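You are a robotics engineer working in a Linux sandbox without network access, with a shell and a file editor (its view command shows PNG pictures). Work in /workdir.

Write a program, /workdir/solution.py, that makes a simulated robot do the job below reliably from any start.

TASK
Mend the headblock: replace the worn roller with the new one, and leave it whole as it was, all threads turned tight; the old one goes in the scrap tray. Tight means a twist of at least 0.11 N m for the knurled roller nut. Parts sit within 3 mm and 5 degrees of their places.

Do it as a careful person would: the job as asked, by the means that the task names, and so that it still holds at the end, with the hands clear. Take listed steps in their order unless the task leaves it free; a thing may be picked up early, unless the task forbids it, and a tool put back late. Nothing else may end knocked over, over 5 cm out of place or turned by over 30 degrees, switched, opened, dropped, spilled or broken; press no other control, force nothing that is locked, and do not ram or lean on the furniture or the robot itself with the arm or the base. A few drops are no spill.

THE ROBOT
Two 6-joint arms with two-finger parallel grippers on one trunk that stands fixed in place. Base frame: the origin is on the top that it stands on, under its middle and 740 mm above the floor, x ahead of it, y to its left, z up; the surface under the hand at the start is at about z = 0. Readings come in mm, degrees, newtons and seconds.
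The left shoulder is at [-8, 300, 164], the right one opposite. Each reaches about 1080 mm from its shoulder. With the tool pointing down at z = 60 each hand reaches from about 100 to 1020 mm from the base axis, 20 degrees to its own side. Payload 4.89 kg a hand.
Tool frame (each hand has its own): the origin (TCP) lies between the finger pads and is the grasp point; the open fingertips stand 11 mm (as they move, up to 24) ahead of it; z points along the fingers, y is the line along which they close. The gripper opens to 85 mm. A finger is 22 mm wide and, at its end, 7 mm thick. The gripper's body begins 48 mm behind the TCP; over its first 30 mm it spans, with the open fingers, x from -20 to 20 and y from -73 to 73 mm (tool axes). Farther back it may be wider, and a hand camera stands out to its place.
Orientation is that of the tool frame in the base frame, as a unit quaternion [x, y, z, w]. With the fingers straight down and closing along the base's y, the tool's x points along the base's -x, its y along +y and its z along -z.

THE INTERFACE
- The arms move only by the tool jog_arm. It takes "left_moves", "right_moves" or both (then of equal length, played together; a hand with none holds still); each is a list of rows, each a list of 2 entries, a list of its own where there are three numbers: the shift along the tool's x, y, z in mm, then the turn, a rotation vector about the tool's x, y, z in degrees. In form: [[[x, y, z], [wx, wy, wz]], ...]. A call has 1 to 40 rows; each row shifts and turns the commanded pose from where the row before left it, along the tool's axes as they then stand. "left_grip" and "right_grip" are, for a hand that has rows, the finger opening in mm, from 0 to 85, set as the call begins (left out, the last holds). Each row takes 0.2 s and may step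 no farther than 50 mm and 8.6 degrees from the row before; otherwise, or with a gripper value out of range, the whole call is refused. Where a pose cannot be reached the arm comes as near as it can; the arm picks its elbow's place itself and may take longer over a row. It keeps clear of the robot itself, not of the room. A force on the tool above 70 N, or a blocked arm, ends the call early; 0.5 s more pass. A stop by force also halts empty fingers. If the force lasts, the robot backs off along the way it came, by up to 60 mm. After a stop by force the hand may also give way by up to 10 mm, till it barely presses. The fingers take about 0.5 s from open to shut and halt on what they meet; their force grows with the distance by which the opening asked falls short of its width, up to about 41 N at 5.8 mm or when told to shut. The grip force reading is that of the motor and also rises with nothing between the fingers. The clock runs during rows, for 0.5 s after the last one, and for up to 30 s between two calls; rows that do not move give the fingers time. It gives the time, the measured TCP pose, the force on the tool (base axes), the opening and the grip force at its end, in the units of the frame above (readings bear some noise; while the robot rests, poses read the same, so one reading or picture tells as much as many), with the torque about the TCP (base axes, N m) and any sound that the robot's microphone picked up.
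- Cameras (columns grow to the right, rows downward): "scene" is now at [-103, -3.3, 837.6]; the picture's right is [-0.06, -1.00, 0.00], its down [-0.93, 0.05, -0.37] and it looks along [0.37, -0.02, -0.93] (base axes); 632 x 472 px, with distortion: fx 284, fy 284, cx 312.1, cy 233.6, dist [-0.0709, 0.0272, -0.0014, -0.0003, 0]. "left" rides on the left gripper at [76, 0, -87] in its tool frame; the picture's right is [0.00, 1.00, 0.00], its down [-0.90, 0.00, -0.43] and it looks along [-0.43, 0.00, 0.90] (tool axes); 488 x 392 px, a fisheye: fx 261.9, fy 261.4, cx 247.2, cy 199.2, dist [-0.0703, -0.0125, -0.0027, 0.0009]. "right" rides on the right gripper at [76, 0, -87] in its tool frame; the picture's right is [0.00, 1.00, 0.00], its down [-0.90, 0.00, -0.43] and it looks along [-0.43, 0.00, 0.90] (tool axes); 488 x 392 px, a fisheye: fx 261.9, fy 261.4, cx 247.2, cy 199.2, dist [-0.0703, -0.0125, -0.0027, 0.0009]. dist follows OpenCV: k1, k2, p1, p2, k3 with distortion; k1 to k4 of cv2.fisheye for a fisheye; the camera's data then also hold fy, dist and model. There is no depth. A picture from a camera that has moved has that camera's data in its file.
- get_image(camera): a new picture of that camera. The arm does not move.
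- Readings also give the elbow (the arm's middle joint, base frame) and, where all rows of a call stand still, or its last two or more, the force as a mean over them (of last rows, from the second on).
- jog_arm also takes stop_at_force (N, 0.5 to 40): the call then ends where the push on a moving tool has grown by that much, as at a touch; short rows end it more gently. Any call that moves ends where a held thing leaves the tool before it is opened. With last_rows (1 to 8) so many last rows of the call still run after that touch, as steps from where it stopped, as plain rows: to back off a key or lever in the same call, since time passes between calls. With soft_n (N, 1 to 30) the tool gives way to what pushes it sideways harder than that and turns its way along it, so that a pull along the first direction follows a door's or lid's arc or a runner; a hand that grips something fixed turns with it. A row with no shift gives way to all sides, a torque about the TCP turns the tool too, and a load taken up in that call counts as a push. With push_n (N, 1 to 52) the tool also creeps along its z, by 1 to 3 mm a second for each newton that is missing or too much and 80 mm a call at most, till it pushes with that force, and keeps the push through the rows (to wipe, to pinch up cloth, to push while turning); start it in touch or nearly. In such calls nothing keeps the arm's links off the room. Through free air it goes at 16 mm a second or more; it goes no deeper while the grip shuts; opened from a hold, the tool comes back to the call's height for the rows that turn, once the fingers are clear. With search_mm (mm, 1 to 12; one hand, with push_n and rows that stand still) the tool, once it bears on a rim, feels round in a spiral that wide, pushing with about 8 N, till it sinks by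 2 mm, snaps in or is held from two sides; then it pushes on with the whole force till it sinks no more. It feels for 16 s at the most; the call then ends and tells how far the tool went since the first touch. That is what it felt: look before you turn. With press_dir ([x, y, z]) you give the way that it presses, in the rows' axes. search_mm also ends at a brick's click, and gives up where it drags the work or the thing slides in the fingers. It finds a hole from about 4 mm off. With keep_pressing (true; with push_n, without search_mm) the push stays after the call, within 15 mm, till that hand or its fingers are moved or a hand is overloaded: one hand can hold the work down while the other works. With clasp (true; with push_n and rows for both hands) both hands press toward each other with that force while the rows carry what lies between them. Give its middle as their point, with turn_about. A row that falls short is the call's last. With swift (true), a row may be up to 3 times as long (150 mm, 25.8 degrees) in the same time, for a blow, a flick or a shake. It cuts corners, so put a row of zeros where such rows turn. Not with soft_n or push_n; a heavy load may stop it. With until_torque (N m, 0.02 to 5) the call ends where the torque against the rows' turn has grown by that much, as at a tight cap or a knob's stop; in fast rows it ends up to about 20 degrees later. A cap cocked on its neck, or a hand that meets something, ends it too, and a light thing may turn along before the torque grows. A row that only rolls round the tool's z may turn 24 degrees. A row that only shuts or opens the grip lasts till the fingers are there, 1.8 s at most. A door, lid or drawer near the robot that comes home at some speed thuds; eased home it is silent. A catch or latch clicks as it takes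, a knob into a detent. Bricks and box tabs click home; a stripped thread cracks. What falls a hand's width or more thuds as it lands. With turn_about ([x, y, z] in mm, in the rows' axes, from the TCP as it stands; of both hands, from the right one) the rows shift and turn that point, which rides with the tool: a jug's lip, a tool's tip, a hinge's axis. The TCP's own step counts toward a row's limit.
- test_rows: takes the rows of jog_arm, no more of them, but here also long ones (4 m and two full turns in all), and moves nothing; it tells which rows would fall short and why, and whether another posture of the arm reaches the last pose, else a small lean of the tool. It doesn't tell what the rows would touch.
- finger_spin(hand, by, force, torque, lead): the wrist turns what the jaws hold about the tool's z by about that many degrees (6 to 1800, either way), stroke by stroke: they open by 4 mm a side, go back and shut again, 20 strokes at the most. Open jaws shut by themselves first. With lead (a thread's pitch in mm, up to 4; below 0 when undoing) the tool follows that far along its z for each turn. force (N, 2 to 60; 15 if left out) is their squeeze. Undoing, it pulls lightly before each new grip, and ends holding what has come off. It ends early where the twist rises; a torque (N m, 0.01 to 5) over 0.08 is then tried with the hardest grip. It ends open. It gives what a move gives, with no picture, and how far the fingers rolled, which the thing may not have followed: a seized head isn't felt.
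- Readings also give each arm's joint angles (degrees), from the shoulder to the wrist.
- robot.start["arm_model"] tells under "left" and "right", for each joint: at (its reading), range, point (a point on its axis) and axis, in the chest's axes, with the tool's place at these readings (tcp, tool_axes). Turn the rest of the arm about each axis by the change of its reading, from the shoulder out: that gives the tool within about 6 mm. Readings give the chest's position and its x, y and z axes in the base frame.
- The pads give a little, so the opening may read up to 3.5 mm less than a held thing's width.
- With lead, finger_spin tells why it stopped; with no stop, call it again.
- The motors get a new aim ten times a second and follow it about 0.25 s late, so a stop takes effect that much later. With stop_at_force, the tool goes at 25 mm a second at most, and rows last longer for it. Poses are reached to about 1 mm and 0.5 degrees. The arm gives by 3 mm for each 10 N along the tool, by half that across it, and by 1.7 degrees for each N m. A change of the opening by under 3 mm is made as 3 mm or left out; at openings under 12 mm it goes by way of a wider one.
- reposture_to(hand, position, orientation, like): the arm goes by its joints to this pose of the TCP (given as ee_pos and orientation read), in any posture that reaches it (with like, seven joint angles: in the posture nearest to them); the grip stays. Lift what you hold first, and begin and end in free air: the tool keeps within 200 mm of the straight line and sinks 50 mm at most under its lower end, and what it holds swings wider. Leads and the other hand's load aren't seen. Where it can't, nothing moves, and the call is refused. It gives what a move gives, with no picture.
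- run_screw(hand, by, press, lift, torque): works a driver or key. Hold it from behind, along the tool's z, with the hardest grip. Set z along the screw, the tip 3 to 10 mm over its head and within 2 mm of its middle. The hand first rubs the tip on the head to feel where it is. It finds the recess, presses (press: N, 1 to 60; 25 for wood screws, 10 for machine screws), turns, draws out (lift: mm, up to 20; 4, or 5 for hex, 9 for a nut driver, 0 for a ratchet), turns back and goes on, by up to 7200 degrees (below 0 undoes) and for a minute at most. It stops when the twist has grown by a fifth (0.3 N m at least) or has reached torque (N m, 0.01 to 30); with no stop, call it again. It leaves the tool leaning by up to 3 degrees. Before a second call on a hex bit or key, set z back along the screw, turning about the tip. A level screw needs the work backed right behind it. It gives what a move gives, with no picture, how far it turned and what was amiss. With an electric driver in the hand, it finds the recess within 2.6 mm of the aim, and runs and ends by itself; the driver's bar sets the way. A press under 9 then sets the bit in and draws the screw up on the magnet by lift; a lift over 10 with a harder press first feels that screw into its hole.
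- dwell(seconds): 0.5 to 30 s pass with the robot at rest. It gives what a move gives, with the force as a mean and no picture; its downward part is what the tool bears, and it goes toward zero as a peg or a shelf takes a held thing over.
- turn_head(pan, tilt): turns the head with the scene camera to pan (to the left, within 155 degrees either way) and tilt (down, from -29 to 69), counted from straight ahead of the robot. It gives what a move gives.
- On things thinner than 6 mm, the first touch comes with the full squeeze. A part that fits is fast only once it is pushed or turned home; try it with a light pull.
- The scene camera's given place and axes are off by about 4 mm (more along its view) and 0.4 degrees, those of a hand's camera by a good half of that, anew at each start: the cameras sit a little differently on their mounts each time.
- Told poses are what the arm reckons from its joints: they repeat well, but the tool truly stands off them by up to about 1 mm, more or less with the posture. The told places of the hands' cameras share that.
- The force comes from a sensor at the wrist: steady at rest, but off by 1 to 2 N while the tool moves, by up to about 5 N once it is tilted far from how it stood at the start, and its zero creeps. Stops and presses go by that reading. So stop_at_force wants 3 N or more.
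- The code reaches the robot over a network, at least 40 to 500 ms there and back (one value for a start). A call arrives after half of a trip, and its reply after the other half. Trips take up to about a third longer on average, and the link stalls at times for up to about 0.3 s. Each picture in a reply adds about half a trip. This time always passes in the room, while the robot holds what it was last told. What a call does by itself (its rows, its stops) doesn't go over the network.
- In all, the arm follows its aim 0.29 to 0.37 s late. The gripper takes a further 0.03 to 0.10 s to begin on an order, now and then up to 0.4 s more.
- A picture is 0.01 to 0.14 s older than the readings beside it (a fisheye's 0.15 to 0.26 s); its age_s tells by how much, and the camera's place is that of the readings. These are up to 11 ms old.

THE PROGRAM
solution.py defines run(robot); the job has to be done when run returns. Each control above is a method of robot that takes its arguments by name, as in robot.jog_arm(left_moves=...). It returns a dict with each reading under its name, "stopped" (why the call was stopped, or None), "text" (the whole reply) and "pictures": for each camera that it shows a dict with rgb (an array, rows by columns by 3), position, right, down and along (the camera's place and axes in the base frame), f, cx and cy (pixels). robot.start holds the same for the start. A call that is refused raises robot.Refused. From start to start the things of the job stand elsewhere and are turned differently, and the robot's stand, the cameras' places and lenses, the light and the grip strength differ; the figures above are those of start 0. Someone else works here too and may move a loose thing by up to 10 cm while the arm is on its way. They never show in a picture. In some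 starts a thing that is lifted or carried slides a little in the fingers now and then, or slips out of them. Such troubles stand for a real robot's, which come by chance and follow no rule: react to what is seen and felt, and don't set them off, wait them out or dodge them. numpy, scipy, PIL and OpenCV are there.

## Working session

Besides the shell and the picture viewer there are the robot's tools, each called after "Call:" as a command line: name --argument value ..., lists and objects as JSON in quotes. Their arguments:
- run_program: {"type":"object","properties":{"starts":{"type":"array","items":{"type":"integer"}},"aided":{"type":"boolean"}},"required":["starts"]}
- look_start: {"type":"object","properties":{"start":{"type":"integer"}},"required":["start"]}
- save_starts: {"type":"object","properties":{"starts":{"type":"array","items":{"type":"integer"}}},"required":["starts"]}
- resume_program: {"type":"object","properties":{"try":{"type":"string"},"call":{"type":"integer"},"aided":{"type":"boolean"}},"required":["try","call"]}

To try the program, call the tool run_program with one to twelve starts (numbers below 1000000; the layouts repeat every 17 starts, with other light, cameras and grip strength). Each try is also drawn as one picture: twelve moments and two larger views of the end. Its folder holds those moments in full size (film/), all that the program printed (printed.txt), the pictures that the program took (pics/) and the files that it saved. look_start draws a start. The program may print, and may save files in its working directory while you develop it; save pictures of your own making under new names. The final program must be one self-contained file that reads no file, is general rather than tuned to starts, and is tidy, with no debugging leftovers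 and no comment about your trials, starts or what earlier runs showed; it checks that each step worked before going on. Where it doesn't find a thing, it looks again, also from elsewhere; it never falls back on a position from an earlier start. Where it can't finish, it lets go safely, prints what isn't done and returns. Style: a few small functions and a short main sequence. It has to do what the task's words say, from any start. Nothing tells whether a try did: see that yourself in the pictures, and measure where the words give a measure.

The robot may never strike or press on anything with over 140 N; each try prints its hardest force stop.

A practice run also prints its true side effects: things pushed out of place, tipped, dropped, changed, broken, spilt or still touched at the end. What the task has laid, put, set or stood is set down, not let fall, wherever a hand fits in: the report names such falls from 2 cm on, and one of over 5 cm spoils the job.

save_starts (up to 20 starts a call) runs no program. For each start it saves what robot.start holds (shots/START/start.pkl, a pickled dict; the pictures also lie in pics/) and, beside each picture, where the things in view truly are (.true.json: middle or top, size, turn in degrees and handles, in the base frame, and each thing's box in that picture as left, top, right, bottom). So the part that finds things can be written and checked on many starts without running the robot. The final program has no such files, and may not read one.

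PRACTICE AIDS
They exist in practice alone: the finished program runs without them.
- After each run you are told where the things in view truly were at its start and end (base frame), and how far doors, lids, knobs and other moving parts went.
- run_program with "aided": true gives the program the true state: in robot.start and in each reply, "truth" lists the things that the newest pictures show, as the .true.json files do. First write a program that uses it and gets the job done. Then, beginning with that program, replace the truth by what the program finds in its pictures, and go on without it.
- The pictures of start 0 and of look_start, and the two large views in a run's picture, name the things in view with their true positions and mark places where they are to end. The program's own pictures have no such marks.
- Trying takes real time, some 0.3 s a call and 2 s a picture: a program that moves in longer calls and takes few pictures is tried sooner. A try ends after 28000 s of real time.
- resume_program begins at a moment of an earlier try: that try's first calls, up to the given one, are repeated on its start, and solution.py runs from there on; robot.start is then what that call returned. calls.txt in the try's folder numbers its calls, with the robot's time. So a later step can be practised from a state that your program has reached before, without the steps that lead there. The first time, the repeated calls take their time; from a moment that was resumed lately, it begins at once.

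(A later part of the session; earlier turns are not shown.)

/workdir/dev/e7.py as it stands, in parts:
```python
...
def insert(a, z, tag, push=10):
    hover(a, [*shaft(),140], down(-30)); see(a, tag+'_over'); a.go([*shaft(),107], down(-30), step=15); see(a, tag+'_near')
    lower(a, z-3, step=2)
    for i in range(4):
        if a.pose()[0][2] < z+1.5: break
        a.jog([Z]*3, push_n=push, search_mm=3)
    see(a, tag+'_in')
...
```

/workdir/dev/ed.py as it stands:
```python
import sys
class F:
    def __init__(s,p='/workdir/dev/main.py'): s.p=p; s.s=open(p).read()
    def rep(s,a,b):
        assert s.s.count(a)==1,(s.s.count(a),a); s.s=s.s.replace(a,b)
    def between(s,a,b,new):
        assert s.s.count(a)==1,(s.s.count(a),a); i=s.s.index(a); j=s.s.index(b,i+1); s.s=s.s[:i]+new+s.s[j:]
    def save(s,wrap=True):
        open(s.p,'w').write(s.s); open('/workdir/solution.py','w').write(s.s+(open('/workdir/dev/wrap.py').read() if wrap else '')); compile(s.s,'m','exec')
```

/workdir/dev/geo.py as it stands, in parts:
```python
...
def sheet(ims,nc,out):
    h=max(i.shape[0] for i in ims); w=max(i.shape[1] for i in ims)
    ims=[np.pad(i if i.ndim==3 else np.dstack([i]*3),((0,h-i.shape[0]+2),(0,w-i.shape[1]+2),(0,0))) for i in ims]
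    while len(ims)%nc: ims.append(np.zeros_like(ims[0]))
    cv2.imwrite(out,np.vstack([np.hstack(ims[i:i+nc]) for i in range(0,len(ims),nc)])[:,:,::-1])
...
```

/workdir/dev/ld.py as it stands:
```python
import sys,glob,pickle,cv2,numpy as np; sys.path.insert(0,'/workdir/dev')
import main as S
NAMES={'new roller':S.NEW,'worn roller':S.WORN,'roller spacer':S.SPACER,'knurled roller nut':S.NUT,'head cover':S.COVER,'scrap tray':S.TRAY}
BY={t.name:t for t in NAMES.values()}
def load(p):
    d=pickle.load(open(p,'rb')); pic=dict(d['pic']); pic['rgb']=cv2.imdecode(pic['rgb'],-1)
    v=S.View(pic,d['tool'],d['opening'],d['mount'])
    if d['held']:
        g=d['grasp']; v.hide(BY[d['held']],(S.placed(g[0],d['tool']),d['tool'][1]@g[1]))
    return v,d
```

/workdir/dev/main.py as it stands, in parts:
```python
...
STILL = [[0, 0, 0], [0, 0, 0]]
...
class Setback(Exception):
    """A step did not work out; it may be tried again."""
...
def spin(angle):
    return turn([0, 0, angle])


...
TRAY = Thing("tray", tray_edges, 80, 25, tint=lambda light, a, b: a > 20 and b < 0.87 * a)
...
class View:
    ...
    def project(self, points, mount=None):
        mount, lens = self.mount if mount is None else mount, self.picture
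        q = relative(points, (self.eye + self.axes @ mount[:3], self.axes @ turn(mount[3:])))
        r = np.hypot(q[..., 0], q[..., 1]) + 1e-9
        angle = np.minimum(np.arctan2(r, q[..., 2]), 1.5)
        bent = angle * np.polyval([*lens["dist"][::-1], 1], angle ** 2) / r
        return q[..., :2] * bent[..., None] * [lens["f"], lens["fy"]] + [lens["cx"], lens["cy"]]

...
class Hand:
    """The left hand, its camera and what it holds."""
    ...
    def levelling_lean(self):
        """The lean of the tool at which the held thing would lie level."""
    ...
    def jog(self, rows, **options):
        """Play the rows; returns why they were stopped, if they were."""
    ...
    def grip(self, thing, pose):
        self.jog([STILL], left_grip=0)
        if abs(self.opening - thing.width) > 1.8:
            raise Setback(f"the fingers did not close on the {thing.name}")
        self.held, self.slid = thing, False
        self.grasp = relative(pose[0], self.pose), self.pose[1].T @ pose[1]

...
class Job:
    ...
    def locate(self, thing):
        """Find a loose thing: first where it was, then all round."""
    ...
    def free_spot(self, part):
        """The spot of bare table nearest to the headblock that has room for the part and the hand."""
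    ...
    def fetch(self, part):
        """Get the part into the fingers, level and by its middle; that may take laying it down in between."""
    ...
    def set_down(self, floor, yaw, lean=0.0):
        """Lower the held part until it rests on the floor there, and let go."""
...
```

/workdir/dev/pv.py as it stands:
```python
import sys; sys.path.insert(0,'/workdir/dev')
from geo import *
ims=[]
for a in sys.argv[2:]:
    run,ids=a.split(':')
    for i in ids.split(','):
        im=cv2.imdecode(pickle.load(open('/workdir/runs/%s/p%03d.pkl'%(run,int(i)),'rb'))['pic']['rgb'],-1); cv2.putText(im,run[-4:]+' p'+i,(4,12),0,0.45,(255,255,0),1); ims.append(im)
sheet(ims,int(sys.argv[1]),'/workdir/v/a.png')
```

```bash
cd /workdir && for s in 88 89; do grep -B6 -m1 "met something" runs/018_start$s/log.txt | grep -v "fit find" | cut -c1-100 | head -5;  grep -B20 -m1 "met something" runs/018_start$s/log.txt | grep "^#" | tail -1; done; grep -A20 "@@ DROP cover" runs/018_start73/log.txt | grep "^#" | head -3; grep -B11 "does not go on" runs/018_start70/log.txt | tail -12 | sed 's/push_n=9 search=3 the left tool went since the first touch//' | cut -c1-130; grep -B40 "does not go on" runs/018_start70/log.txt | grep "^#" | tail -3; grep -h -A1 "step screw_on" -A30 runs/016_start35/log.txt | grep -E "search|spin|fin" | grep -v "fit find" | cut -c1-170
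```

```text
    fit settle spacer q0.58 204.4,-167.8,46.5 tilt 16.1 hd -1.6 err 1.4,40.2,-12.5 T0 
    fit settle spacer q0.56 204.4,-167.9,46.5 tilt 0.0 hd -1.6 err 1.4,40.1,-12.5 T0 
  #54 jog t317 204.2,-168.4,139.9 F 0,-0,0 w38.0 
  #55 jog t318 204.3,-168.4,139.9 F 0,-0,0 w38.0 left_g=39
  #56 jog t322 204.7,-167.8,80.8 F -1,-0,2 w38.0 stop_a=7 stopped in row 14 (left hand): the force o
#53 p13 208,-171,140 yaw -90
    fit settle nut q0.81 118.9,-86.8,2.5 tilt 0.0 hd 5.5 err -378.1,-351.8,-4.5 T0 
  #209 jog t645 118.7,-86.4,140.3 F -1,-1,-1 w38.0 
  #210 jog t647 118.7,-86.4,140.3 F -1,-1,-1 w34.6 left_g=35
  #211 jog t652 119.0,-86.6,37.9 F -1,-0,2 w34.6 stop_a=7
  #212 jog t653 119.3,-86.6,37.8 F -2,-1,0 w34.6 stop_a=6 stopped in row 4 (left hand): the force on
#208 p54 120,-87,140 yaw -90
#183 p38 202,-208,141 yaw -30
#185 p39 374,96,140 yaw -90
#187 p40 304,135,275 yaw 0
  #235 jog t724 495.7,221.6,26.6 F -0,1,-0 w39.6 stop_a=6
  #236 jog t726 495.8,221.6,26.7 F 0,1,-0 w25.7 left_g=0
  #237 jog t728 497.0,221.5,62.0 F 0,0,-0 w25.7 
  #238 jog t733 201.3,-208.0,137.1 F 1,1,-0 w25.7 
#239 p46 201,-208,137 yaw -30
    grasp nut q0.70 -1.0,-0.3,20.2 tilt 1.7 
    fit sight_headblock headblock q0.76 215.2,-170.0,33.2 tilt 0.0 hd -0.4 err 1.2,0.0,-22.8 T0 
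  #240 jog t735 203.0,-207.9,140.0 F -0,1,-0 w25.7 
  #241 jog t737 203.1,-206.9,104.8 F -0,1,0 w25.7 stop_a=7
  #242 jog t739 201.9,-207.2,94.8 F 0,1,0 w25.7 stop_a=6
  #243 jog t745 203.2,-207.7,89.6 F -0,1,1 w25.7 : [1.3, -0.6, -0.6] stopped in row 3 (left hand): it sank and bears again, or is 
!! SETBACK the nut does not go on
#229 p44 427,181,140 yaw -90
#231 p45 497,222,139 yaw -90
#239 p46 201,-208,137 yaw -30
  #144 jog t548 200.9,-206.7,97.3 F 0,-0,0 w25.9 push_n=9 search=3 the left tool went since the first touch: [-0.2, 0.0, -0.2] stopped in row 3 (left hand): it sank and b
  #145 fin t612 201.7,-206.8,93.8 F 1,1,-0 w38.9 by=1.08e+03 force=25 lead=1.25 torque=0.16 fingers rolled: 1080.0 strokes: 7
  #146 fin t674 202.2,-207.0,89.6 F 0,0,-0 w38.3 by=1.08e+03 force=25 lead=1.25 torque=0.16 fingers rolled: 910.0 strokes: 6
  #147 fin t699 201.4,-206.9,88.8 F 0,1,-1 w38.9 by=1.08e+03 force=25 lead=1.25 torque=0.16 fingers rolled: 129.0 strokes: 3 stopped: the twist at the wrist rose to the t
```

```bash
cd /workdir && python3 dev/pv.py 2 018_start73:40 018_start88:13 018_start89:54 018_start70:45; python3 - <<'E'
import pickle,glob
for r,n,k in (('73',40,'head cover'),('70',45,'knurled roller nut'),('70',9,'knurled roller nut'),('88',13,'knurled roller nut')):
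    t=pickle.load(open(f'/workdir/runs/018_start{r}/p{n:03d}.pkl','rb'))['truth'].get(k); print(t and {a:b for a,b in t.items() if a not in('box','name')})
E
```

```text
{'centre': [414.0, 131.0, 19.0], 'size': [190.0, 54.0, 16.0], 'yaw': -106.0, 'tilt': 172, 'foot_top_z': [0.0, 37.0]}
None
{'centre': [496.0, 221.0, 120.0], 'size': [26.0, 26.0, 13.0], 'yaw': -148.0, 'tilt': 1, 'foot_top_z': [113.0, 127.0]}
{'centre': [205.0, -170.0, 41.0], 'size': [26.0, 26.0, 13.0], 'yaw': 12.0, 'tilt': 0, 'foot_top_z': [34.0, 47.0]}
```

View /workdir/v/a.png

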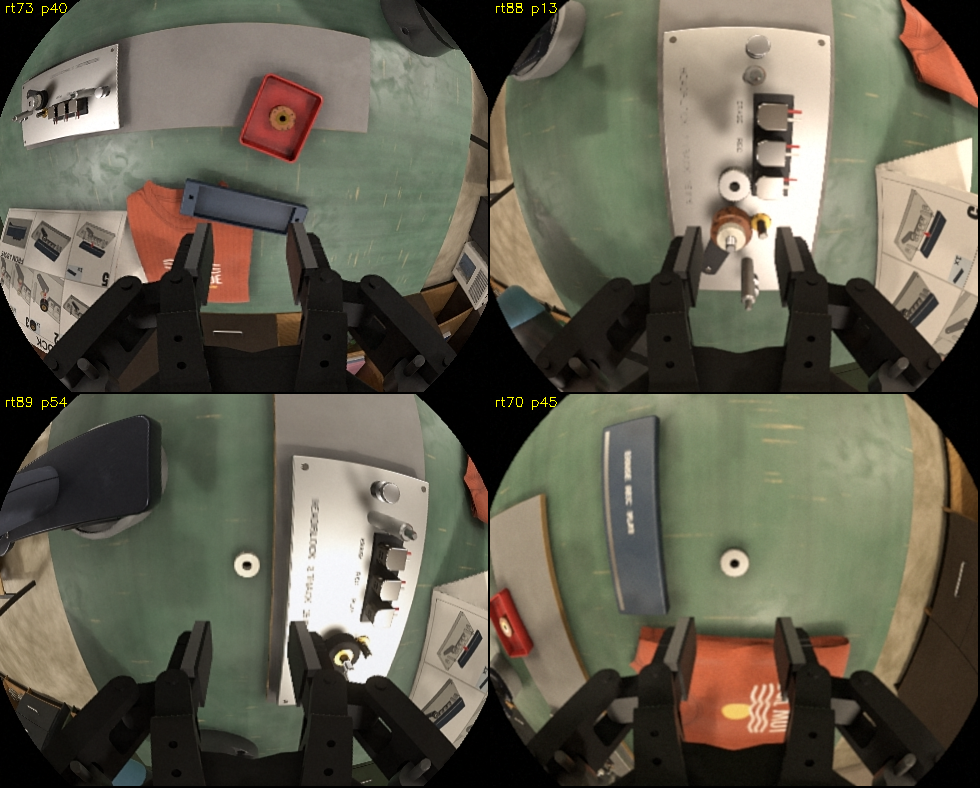

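```bash
cd /workdir && python3 - <<'E'
import pickle,glob
for r in ('018_start70','017_start70','017_start73','017_start80','018_start84','018_start89','017_start78','018_start86'):
    o=[]
    for k in ('knurled roller nut','roller spacer','new roller'):
        ts=[pickle.load(open(p,'rb'))['truth'].get(k,{}).get('tilt') for p in sorted(glob.glob(f'runs/{r}/p*.pkl'))]
        ts=[round(t/45)*45 for t in ts if t is not None]; o.append([t for i,t in enumerate(ts) if i==0 or t!=ts[i-1]])
    print(r,o)
E
grep -B16 -m1 "does not go on" runs/018_start70/log.txt | grep -E "jog" | tail -3 | sed 's/push_n=9 search=3 the left tool went since the first touch//' | cut -c1-100;  grep -B5 "does not go on" runs/018_start70/log.txt | grep search | cut -c1-50
```

```text
018_start70 [[0, 180], [0], [0]]
017_start70 [[0], [0], [0]]
017_start73 [[0], [0], [0]]
017_start80 [[0], [0], [0]]
018_start84 [[0], [0], [90, 180]]
018_start89 [[0], [0], [0]]
017_start78 [[0], [0], [0]]
018_start86 [[0], [0], [0]]
  #171 jog t572 203.0,-207.8,105.2 F -0,1,-0 w25.7 stop_a=7
  #172 jog t574 203.2,-207.9,94.2 F -1,2,-0 w25.7 stop_a=6
  #173 jog t582 203.0,-207.7,88.3 F 1,0,1 w25.7 : [0.1, 0.1, -0.6] stopped in row 3 (left hand): it 
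  #173 jog t582 203.0,-207.7,88.3 F 1,0,1 w25.7 pu
  #195 jog t629 203.7,-207.2,89.5 F -1,0,-0 w25.7 
  #219 jog t688 203.3,-207.7,88.9 F -1,1,1 w25.9 p
  #243 jog t745 203.2,-207.7,89.6 F -0,1,1 w25.7 p
```

```bash
cd /workdir/dev && cat > t5.py <<'E'
from ld import *
from geo import sheet
ims=[]
for r in ('016_start35','016_start58','012_start25','012_start33','016_start54','016_start59','016_start64','016_start67'):
    for p in sorted(glob.glob(f'/workdir/runs/{r}/p*.pkl')):
        d=pickle.load(open(p,'rb')); t=d['truth'].get('new roller')
        if d['held']=='new roller' and t and abs(d['tool'][0][0]-203)<8 and d['tool'][0][1]<-90:
            v,d=load(p); c=v.project(np.array(t['centre'],float)).astype(int)
            im=cv2.resize(v.picture['rgb'][c[1]-48:c[1]+48,c[0]-48:c[0]+48],None,fx=2,fy=2,interpolation=cv2.INTER_CUBIC); im=np.uint8(255*(im/255.)**.7)
            cv2.putText(im,'%s tilt %d'%(r[-2:],t['tilt']),(2,12),0,.45,(255,255,0)); ims.append(im); break
sheet(ims,8,'/workdir/v/a.png')
E
python3 t5.py
```

```text
(no output)
```

View /workdir/v/a.png

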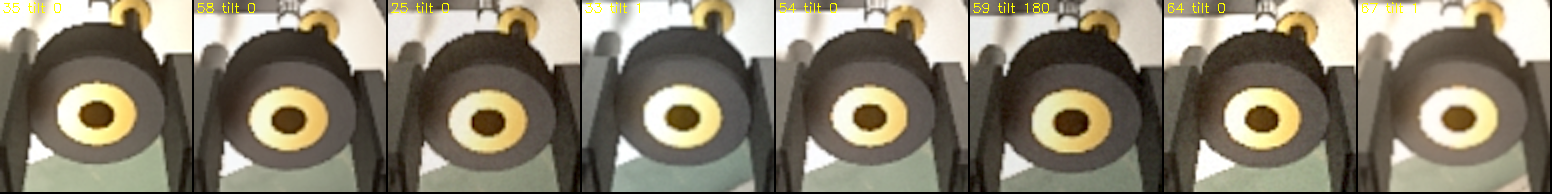

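```bash
cd /workdir && cat > dev/e1.py <<'E'
import sys; sys.path.insert(0,'/workdir/dev')
from ed import F
f=F()
f.rep("        lean = hand.levelling_lean()\n        self.set_down(spot","        self.set_down(spot")
f.rep("        spot = self.free_spot(part)\n        view = hand.look","        spot, lean = self.free_spot(part), hand.levelling_lean()\n        view = hand.look")
f.rep('"""The lean of the tool at which the held thing would lie level."""','"""The lean of the tool at which the held thing would lie level; if on edge, with its near face up."""')
f.rep('''        self.table = None                            # a view of the open table
''','''        self.table = None                            # a view of the open table
        self.blocked = []                            # grips on the way to which the fingers met something
''')
f.rep('''            return np.sum(fingers | links | camera) + awkward
''','''            tried = sum(np.linalg.norm(grip[0] - at) < 10 and abs(spin(grip[1] - yaw)[0, 0]) > 0.8 for at, yaw in self.blocked)
            return np.sum(fingers | links | camera) + awkward + 30 * tried
''')
f.rep('''                raise Setback(f"the fingers met''','''                self.blocked.append((tips, yaw))
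                raise Setback(f"the fingers met''')
f.rep('''        self.fetch(part)
        tray = self.locate(TRAY)
''','''        if TRAY not in self.poses:
            self.locate(TRAY)
        self.fetch(part)
        tray = self.locate(TRAY)
''')
f.save()
E
python3 dev/e1.py; cp dev/main.py solution.py; cat >> solution.py <<'E'

def run(robot):
    h=Hand(robot); out=open('log.txt','w')
    h.jog([STILL]*2,left_grip=0); t0=robot.dwell(seconds=1)['left_torque'][2]; o=[]
    for k in range(22):
        h.jog([[[0,0,0],[0,0,0.5]],STILL,STILL]); o.append('%.3f'%(h.state['left_torque'][2]-t0))
    print('w',h.opening,'tighten',*o,file=out); o=[]
    for k in range(30):
        h.jog([[[0,0,0],[0,0,-1]],STILL,STILL]); o.append('%.3f'%(h.state['left_torque'][2]-t0))
    print('loosen',*o,file=out,flush=True)
E
grep "torque=0.16" runs/016_start35/log.txt | tail -1 | cut -c1-12;  grep -h "torque=0.16" runs/01[36]_*/log.txt | grep stopped | sed 's/.*fingers rolled/rolled/' | cut -c1-150 | sed 's/rolled: [0-9.]* strokes: [0-9]*//' | sort | uniq -c
```

```text
  #147 fin t
     17  stopped: the twist at the wrist rose to the torque asked for
```

Call:
resume_program --try "016_start35" --call 147

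```text
start 35: the program ran to its end; ended at 783 s after 54 calls; force stops 0; side effects: hb nut is still touched; picture: runs/019_start35/film.png
truly, at the start (base frame, mm): new roller middle [165.0, 58.0, 23.0], turned -92.0 degrees; head cover middle [213.0, -170.0, 95.0], turned -90.0 degrees; worn roller middle [203.0, -208.0, 46.0], turned -90.0 degrees; scrap tray top [215.0, 245.0, 19.0], turned -90.0 degrees; crew t-shirt middle [509.0, 40.0, 11.0], its own corners (two of the hem, then the upper outer ends) [[389.0, 16.0, 11.0], [389.0, 83.0, 8.0], [480.0, 112.0, 9.0], [477.0, -33.0, 11.0]], the middle of its top edge [385.0, 39.0, 7.0], 26% lying open; headblock leaflet middle [493.0, -324.0, 133.0], turned -95.0 degrees; headblock board middle [215.0, 0.0, 8.0], turned -90.0 degrees; headblock middle [215.0, -170.0, 56.0], turned -90.0 degrees; scrap tray middle [215.0, 245.0, 28.0], turned -90.0 degrees
truly, at the end (base frame, mm): new roller middle [201.0, -207.0, 46.0], turned -63.0 degrees; head cover middle [403.0, 267.0, 8.0], turned -90.0 degrees; worn roller middle [214.0, 247.0, 27.0], turned -108.0 degrees; scrap tray top [215.0, 245.0, 19.0], turned -90.0 degrees; headblock middle [213.0, -169.0, 56.0], turned -91.0 degrees; headblock board middle [215.0, 0.0, 8.0], turned -90.0 degrees; headblock leaflet middle [493.0, -324.0, 133.0], turned -95.0 degrees; crew t-shirt middle [509.0, 40.0, 11.0], its own corners (two of the hem, then the upper outer ends) [[389.0, 16.0, 11.0], [389.0, 83.0, 8.0], [480.0, 112.0, 9.0], [477.0, -33.0, 11.0]], the middle of its top edge [385.0, 39.0, 7.0], 26% lying open
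```

```bash
cd /workdir && cat runs/019_start35/log.txt
```

```text
w 25.9 tighten 0.180 0.300 0.260 0.170 0.280 0.240 0.250 0.230 0.250 0.190 0.220 0.210 0.200 0.220 0.170 0.180 0.180 0.130 0.170 0.150 0.120 0.140
loosen -0.180 -0.210 -0.190 -0.200 -0.150 -0.220 -0.200 -0.180 -0.180 -0.150 -0.150 -0.100 -0.170 -0.130 -0.130 -0.140 -0.130 -0.150 -0.140 -0.130 -0.120 -0.120 -0.080 -0.090 -0.060 -0.080 -0.070 -0.050 -0.050 -0.040
```

```bash
cd /workdir && wc dev/main.py && sed -n 1,330p dev/main.py
```

```text
  934  5608 45517 dev/main.py
"""Replaces the headblock's worn roller with the new one.

The left arm does the work and finds everything with its own camera, by matching the
things' known edges to the picture. A pose is a pair (place, axes); lengths are in mm.
"""
from dataclasses import dataclass
from functools import partial
from typing import Callable

import cv2
import numpy as np
from scipy.optimize import least_squares
from scipy.spatial.transform import Rotation

PLATE = 33.2          # height of the headblock's plate, whose middle is the headblock's origin
FLOORS = (0.0, 15.0, 19.0, PLATE)    # what a thing may lie on: table, board, tray, plate
SHAFT_TOP, PIN_TOP = 75.0, 96.0
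THREAD = 7.1          # how far the nut travels on its thread
PITCH = 1.25
TORQUE = 0.16         # N m; tight with a margin
CARRY = 140.0         # height of the TCP at which a held part clears the headblock
OVERVIEW = 275.0      # height of the TCP for a look round
SIDE_YAW = -90.0      # camera to the left of the fingers
SHAFT_YAW = -30.0     # fingers pass between the headblock's posts and heads
TRIES = 6
STILL = [[0, 0, 0], [0, 0, 0]]
LEFT_BASE, RIGHT_BASE = np.array([60.0, 420.0]), np.array([60.0, -420.0])
REST = (276.0, 130.0, OVERVIEW)
LOOKOUTS = [(276, -150, 0), (276, 130, 0), (400, 330, 0), (300, 220, -90), (230, -20, -90), (230, -300, -90)]
# What stands on the plate, as x, y, radius and height: posts, guides, heads, capstan and shaft.
FITTINGS = [(1.5, 80, 6, 63), (1.5, -80, 6, 63), (5, 102, 8, 23), (5, -102, 8, 23), (18, 4, 12, 23),
            (18, 30, 12, 23), (18, 58, 12, 23), (12, -38, 3, 32), (-12, -38, 4, 42)]


class Setback(Exception):
    """A step did not work out; it may be tried again."""


# ---------------------------------------------------------------- geometry

def turn(vector):
    """Rotation matrix of a rotation vector in degrees."""
    return cv2.Rodrigues(np.radians(np.asarray(vector, float)))[0]


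def spin(angle):
    return turn([0, 0, angle])


def heading(vector):
    return np.degrees(np.arctan2(vector[1], vector[0]))


def tilt(axes):
    return np.degrees(np.arccos(min(abs(axes[2, 2]), 1)))


def placed(points, pose):
    return points @ pose[1].T + pose[0]


def relative(points, pose):
    return (points - pose[0]) @ pose[1]


def tool_axes(yaw, lean=0.0):
    """Fingers down; a negative lean raises the camera's side."""
    return spin(yaw) @ turn([0, -lean, 0]) @ np.diag([-1.0, 1, -1])


def wrist_yaw(yaw):
    """The same direction within the wrist's range."""
    return (yaw + 225) % 360 - 225


def reaching_in(place, yaw):
    """Yaw and lean for work at the place; near the arm's own base the wrist has to lean away from it."""
    way = place[:2] - LEFT_BASE
    return (yaw, 0.0) if np.linalg.norm(way) > 255 else (heading(way), 0.22 * (np.linalg.norm(way) - 270))


def tip_ahead(opening):
    """How far the fingertips stand ahead of the TCP."""
    return float(np.interp(opening, [26, 34, 54, 70, 85], [24, 23.3, 20.6, 16.5, 11]))


# ---------------------------------------------------------------- the things and their edges

def line(start, end, step=5.0):
    """Short segments along a straight edge."""
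    points = np.linspace(start, end, max(2, round(np.linalg.norm(np.subtract(end, start)) / step) + 1))
    return np.stack([points[:-1], points[1:]], 1)


def arc(radius, z, middle=0.0, half=np.pi):
    """Short segments along a level circle, within half of the direction middle."""
    angles = middle + np.linspace(-half, half, max(2, round(half * radius / 1.25) + 1))
    points = np.c_[radius * np.cos(angles), radius * np.sin(angles), np.full_like(angles, z)]
    return np.stack([points[:-1], points[1:]], 1)


def prism(corners, low, high, eye):
    """Silhouette of an upright prism whose rounded corners are given anticlockwise."""
    sides = []
    for a, b in zip(np.array(corners, float), np.roll(corners, -1, 0)):
        way = (b - a) / np.linalg.norm(b - a)
        z = low if (eye[:2] - a) @ [way[1], -way[0]] > 0 else high
        sides.append(line([*(a + 3 * way), z], [*(b - 3 * way), z]))
    return np.concatenate(sides)


def rectangle(x0, x1, y0, y1):
    return [(x0, y0), (x1, y0), (x1, y1), (x0, y1)]


def disc_edges(height, circles, eye):
    """A disc's rims as far as they show, its flanks and the circles on its near face, of which the first is the rim."""
    radius, near = circles[0], np.copysign(height / 2 - 0.5, eye[2])
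    middle, half = np.arctan2(eye[1], eye[0]), np.arccos(radius / max(np.hypot(*eye[:2]), radius))
    if abs(eye[2]) - height / 2 > 0.2 * np.linalg.norm(eye):
        edges = [arc(r, near) for r in circles]
    else:
        edges = [arc(radius, near, middle, half)]
    if np.hypot(*eye[:2]) > 0.15 * np.linalg.norm(eye):
        flanks = radius * np.array([[np.cos(a), np.sin(a)] for a in (middle - half, middle + half)])
        edges += [arc(radius, -near, middle, half)] + [line([*f, -near], [*f, near], 2.5) for f in flanks]
    return np.concatenate(edges)


def cover_edges(eye):
    stripe = [line([x, -86, 8.3], [x, 86, 8.3]) for x in (-22.0, -17.7)]
    return np.concatenate([prism(rectangle(-26.6, 26.6, -94.6, 94.6), -6.0, 6.9, eye), *stripe])


def plate_edges(eye):
    return prism(rectangle(-64.3, 64.3, -124.2, 124.2), 0, 0, eye)


def headblock_edges(eye):
    swing_arm = prism([(-25.2, -39.5), (-45.5, -93), (-27.5, -95.3), (1.6, -41.7)], 0.8, 3.8, eye)
    head_base = prism(rectangle(4.4, 33.9, -11.9, 69.7), 1.4, 5.0, eye)
    return np.concatenate([plate_edges(eye), swing_arm, head_base])


def covered_edges(eye):
    return np.concatenate([plate_edges(eye), cover_edges(eye - COVER.seat) + COVER.seat])


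def tray_edges(eye):
    return prism(rectangle(-49.5, 49.5, -39.5, 39.5), 12.0, 12.0, eye)


@dataclass(eq=False)
class Thing:
    name: str
    edges: Callable                # the edges that show from an eye, all in the thing's own frame
    width: float
    height: float
    seat: tuple = None             # its middle when mounted, in the headblock's frame
    tint: Callable = lambda *_: True    # whether a colour (L, a, b) may be its own
    is_disc: bool = False
    shade: int = 0                 # 1 if lighter than what it lies on, -1 if darker
    clarity: float = 0.45          # share of its edges that has to be seen


def disc(name, width, height, circles, level, tint, shade=0):
    return Thing(name, partial(disc_edges, height, circles), width, height, (-12, -38, level), tint, True, shade)


def is_black(light, a, b):
    return light < 48 and -5 < a < 7 and b < 14


def is_bare_metal(light, a, b):
    return a < 8 and b < 26


NEW = disc("new roller", 34, 16, (16.9, 9.3, 4.2), 12.8, is_black, -1)
WORN = disc("worn roller", 34, 16, (16.7, 9.3, 4.2), 12.8, lambda light, a, b: a > 4 and b > 8)
SPACER = disc("spacer", 22, 9, (11.0, 4.4), 25.3, is_bare_metal, 1)
NUT = disc("nut", 26, 13, (12.2, 4.3), 37.1, is_bare_metal, 1)
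COVER = Thing("cover", cover_edges, 54, 16, (-1.8, 0, 61.8), lambda light, a, b: abs(a) < 9 and b < 8, clarity=0.55)
TRAY = Thing("tray", tray_edges, 80, 25, tint=lambda light, a, b: a > 20 and b < 0.87 * a)
HEADBLOCK = Thing("headblock", headblock_edges, 130, 0, clarity=0.52)
COVERED = Thing("covered headblock", covered_edges, 130, 0, clarity=0.55)
LOOKALIKE = {NUT: SPACER, SPACER: NUT}

LEVEL_TURNS = [spin(a) for a in range(0, 360, 4)]
DISC_TURNS = ([np.eye(3)] + [spin(a) @ turn([0, 45, 0]) for a in range(0, 360, 45)]
              + [spin(a) @ turn([0, 90, 0]) for a in range(0, 180, 15)])


# ---------------------------------------------------------------- seeing

def sample(image, uv):
    flat = np.asarray(uv, np.float32).reshape(-1, uv.shape[-2], 2)
    return cv2.remap(image, flat, None, cv2.INTER_LINEAR).reshape(uv.shape[:-1] + image.shape[2:])


def tensor(lab, blur):
    """Colour structure tensor (xx, xy, yy) of an image."""
    smooth = cv2.GaussianBlur(lab, (0, 0), blur)
    gx, gy = (cv2.Sobel(smooth, -1, *order, scale=0.125) for order in ((1, 0), (0, 1)))
    return np.dstack([(gx * gx).sum(2), (gx * gy).sum(2), (gy * gy).sum(2)])


def level_grid(middle, count, step):
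    ticks = np.arange(-count, count + 1.0) * step
    return np.dstack([*np.meshgrid(ticks, ticks), np.zeros((len(ticks), len(ticks)))]) + middle


class View:
    """A picture of the hand camera. The mount is the camera's shift and turn from its told pose."""

    def __init__(self, picture, tool, opening, mount):
        self.picture, self.tool, self.opening, self.mount = picture, tool, opening, mount
        self.lab = cv2.cvtColor(np.asarray(picture["rgb"], np.float32) / 255, cv2.COLOR_RGB2Lab)
        self.tensor = tensor(self.lab, 0.7)
        self.axes = np.array([picture[key] for key in ("right", "down", "along")], float).T
        self.eye = np.array(picture["position"], float)
        self.open = np.pad(np.ones(np.subtract(self.lab.shape[:2], 8), np.uint8), 4)

    def project(self, points, mount=None):
        mount, lens = self.mount if mount is None else mount, self.picture
        q = relative(points, (self.eye + self.axes @ mount[:3], self.axes @ turn(mount[3:])))
        r = np.hypot(q[..., 0], q[..., 1]) + 1e-9
        angle = np.minimum(np.arctan2(r, q[..., 2]), 1.5)
        bent = angle * np.polyval([*lens["dist"][::-1], 1], angle ** 2) / r
        return q[..., :2] * bent[..., None] * [lens["f"], lens["fy"]] + [lens["cx"], lens["cy"]]

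    def edges(self, thing, pose):
        return placed(thing.edges(relative(self.eye, pose)), pose)

    def hide(self, thing, pose):
        """From now on, leave out what lies behind the thing."""
        hull = cv2.convexHull(self.project(self.edges(thing, pose)).reshape(-1, 2).astype(np.int32))
        cv2.fillConvexPoly(self.open, hull, 0)
        cv2.polylines(self.open, [hull], True, 0, 7)

    def shows(self, points):
        """Which points lie in the picture and are not hidden by the gripper."""
        ray = points - self.eye
        seen = (sample(self.open, self.project(points)) > 0) & (ray @ self.axes[:, 2] > 0.5 * np.linalg.norm(ray, axis=-1))
        eye, ray = relative(self.eye, self.tool), ray @ self.tool[1]
        front, back = (eye + ray * np.minimum((eye[0] - x) / np.maximum(-ray[..., :1], 1e-3), 1) for x in (13, -13))
        at_fingers = (front[..., 0] < 13.1) & (front[..., 2] < tip_ahead(self.opening) + 3)
        return seen & ~(at_fingers & ((abs(back[..., 1]) > self.opening / 2 - 1.5) | (back[..., 2] < -30)))

    def colour(self, thing, pose):
        inside = pose[0] + 0.8 * (self.edges(thing, pose).mean(1) - pose[0])
        return np.median(sample(self.lab, self.project(inside)), 0)

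    def contrast(self, thing, pose):
        """How far the thing stands out by its shade, or by not being green, where its outline is the faintest."""
        middle, ways = self.project(pose[0]), np.array([spin(a)[:2, 0] for a in range(0, 380, 10)])
        extent = ((self.project(self.edges(thing, pose).mean(1)) - middle) @ ways.T).max(0)
        radius = (extent / np.maximum(ways @ ways.T, 1e-3)).min(1, keepdims=True)
        inner, outer = (sample(self.lab, middle + (radius + margin) * ways) for margin in (-3, 3))
        return np.convolve(((inner - outer)[:, :2] * [thing.shade, 1]).max(1), np.ones(3) / 3, "valid").min()

    def bare(self, points):
        """Which points show the green table top."""
        redness = cv2.medianBlur(np.ascontiguousarray(self.lab[..., 1]), 5)
        return sample(redness, self.project(points)) < 0.35 * np.percentile(redness, 10)

    def match(self, segments, reach, mount):
        """For each segment: a point on the nearby edge that runs its way, the normal and how clear it is."""
        ends = self.project(segments, mount)
        normal = (ends[:, 1] - ends[:, 0])[:, ::-1] * [1, -1]
        normal /= np.linalg.norm(normal, axis=1, keepdims=True) + 1e-9
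        middle, steps = self.project(segments.mean(1), mount), np.arange(-np.ceil(reach) - 1, np.ceil(reach) + 2)
        xx, xy, yy = np.moveaxis(sample(self.tensor, middle[:, None] + steps[:, None] * normal[:, None]), 2, 0)
        u, v = normal[:, :1], normal[:, 1:]
        across = np.maximum(xx * u * u + 2 * xy * u * v + yy * v * v, 0)
        before, peak, after = np.sqrt([across[:, :-2], across[:, 1:-1], across[:, 2:]])
        offset = steps[1:-1] + np.clip(0.5 * (after - before) / np.maximum(2 * peak - before - after, 1e-6), -1, 1)
        clear = (across / (xx + yy + 2))[:, 1:-1] ** 3 * ((peak >= before) & (peak > after))
        best = np.arange(len(middle)), np.argmax(clear * peak ** 0.3 * np.exp(-(offset / reach) ** 2), 1)
        return middle + offset[best][:, None] * normal, normal, clear[best]


def best_first(hits):
    return sorted(hits, key=lambda hit: -hit[0])


def scan(view, thing, turns, middle, half, step):
    """Likely poses of the thing at the height of middle and within half of it, as (score, pose)."""
    shapes = [view.edges(thing, (middle, axes)) - view.eye for axes in turns]
    depth = np.median(shapes[0][..., 2])
    shapes = [(s[..., :2] * depth / s[..., 2:] + (view.eye - middle)[:2]) / step for s in shapes]
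    rim, count = int(max(abs(s).max() for s in shapes)) + 2, int(half / step)
    plane = level_grid([*middle[:2], view.eye[2] + depth], count + rim, step)
    xx, xy, yy = cv2.split(tensor(sample(view.lab, view.project(plane)), 1.0))
    field = np.dstack([yy - xx, -2 * xy]) * (view.shows(plane) / (xx + yy + 3))[..., None]
    scores = []
    for shape in shapes:
        angle = 2 * np.arctan2(*(shape[:, 1] - shape[:, 0]).T[::-1])
        pixels = np.round(shape.mean(1) + rim).astype(int)
        kernel = np.zeros((2 * rim + 1, 2 * rim + 1, 2), np.float32)
        np.add.at(kernel, (pixels[:, 1], pixels[:, 0]), np.c_[np.cos(angle), np.sin(angle)] / (len(shape) + 10))
        scores.append(cv2.matchTemplate(field.astype(np.float32), kernel, cv2.TM_CCORR))
    best, which, places = np.max(scores, 0), np.argmax(scores, 0), level_grid(middle, count, step)
    peaks = (best == cv2.dilate(best, np.ones((11, 11)))) & (best > 0.15)
    hits = [(score, (place, turns[i])) for score, place, i in zip(best[peaks], places[peaks], which[peaks])]
    return best_first(hits)


def fit(views, thing, pose, slack, mount_slack=(0,) * 6, frame=np.eye(3)):
    """Pull a pose onto the edges in the views; slack tells how far it may shift and turn in the frame.

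    Returns the share of the thing's edges that were seen, the pose and the camera's mount.
    """
    slack = np.r_[slack, mount_slack].astype(float)
    free, change = slack > 0, np.zeros(12)

    def current():
        return pose[0] + frame @ change[:3], turn(frame @ change[3:6]) @ pose[1]

    def misses(values):
        change[free] = values
        return np.concatenate([((view.project(placed(points, current()), view.mount + change[6:]) - target) * normal).sum(1)
                               for view, points, target, normal, _ in matches])

    def residuals(values):
        miss = misses(values)
        return np.r_[miss * np.sqrt(clear / (0.25 + (miss / reach) ** 2)), values / slack[free]]

    for reach in (4, 3, 2, 1.5):
        matches, total = [], 0
        for view in views:
```

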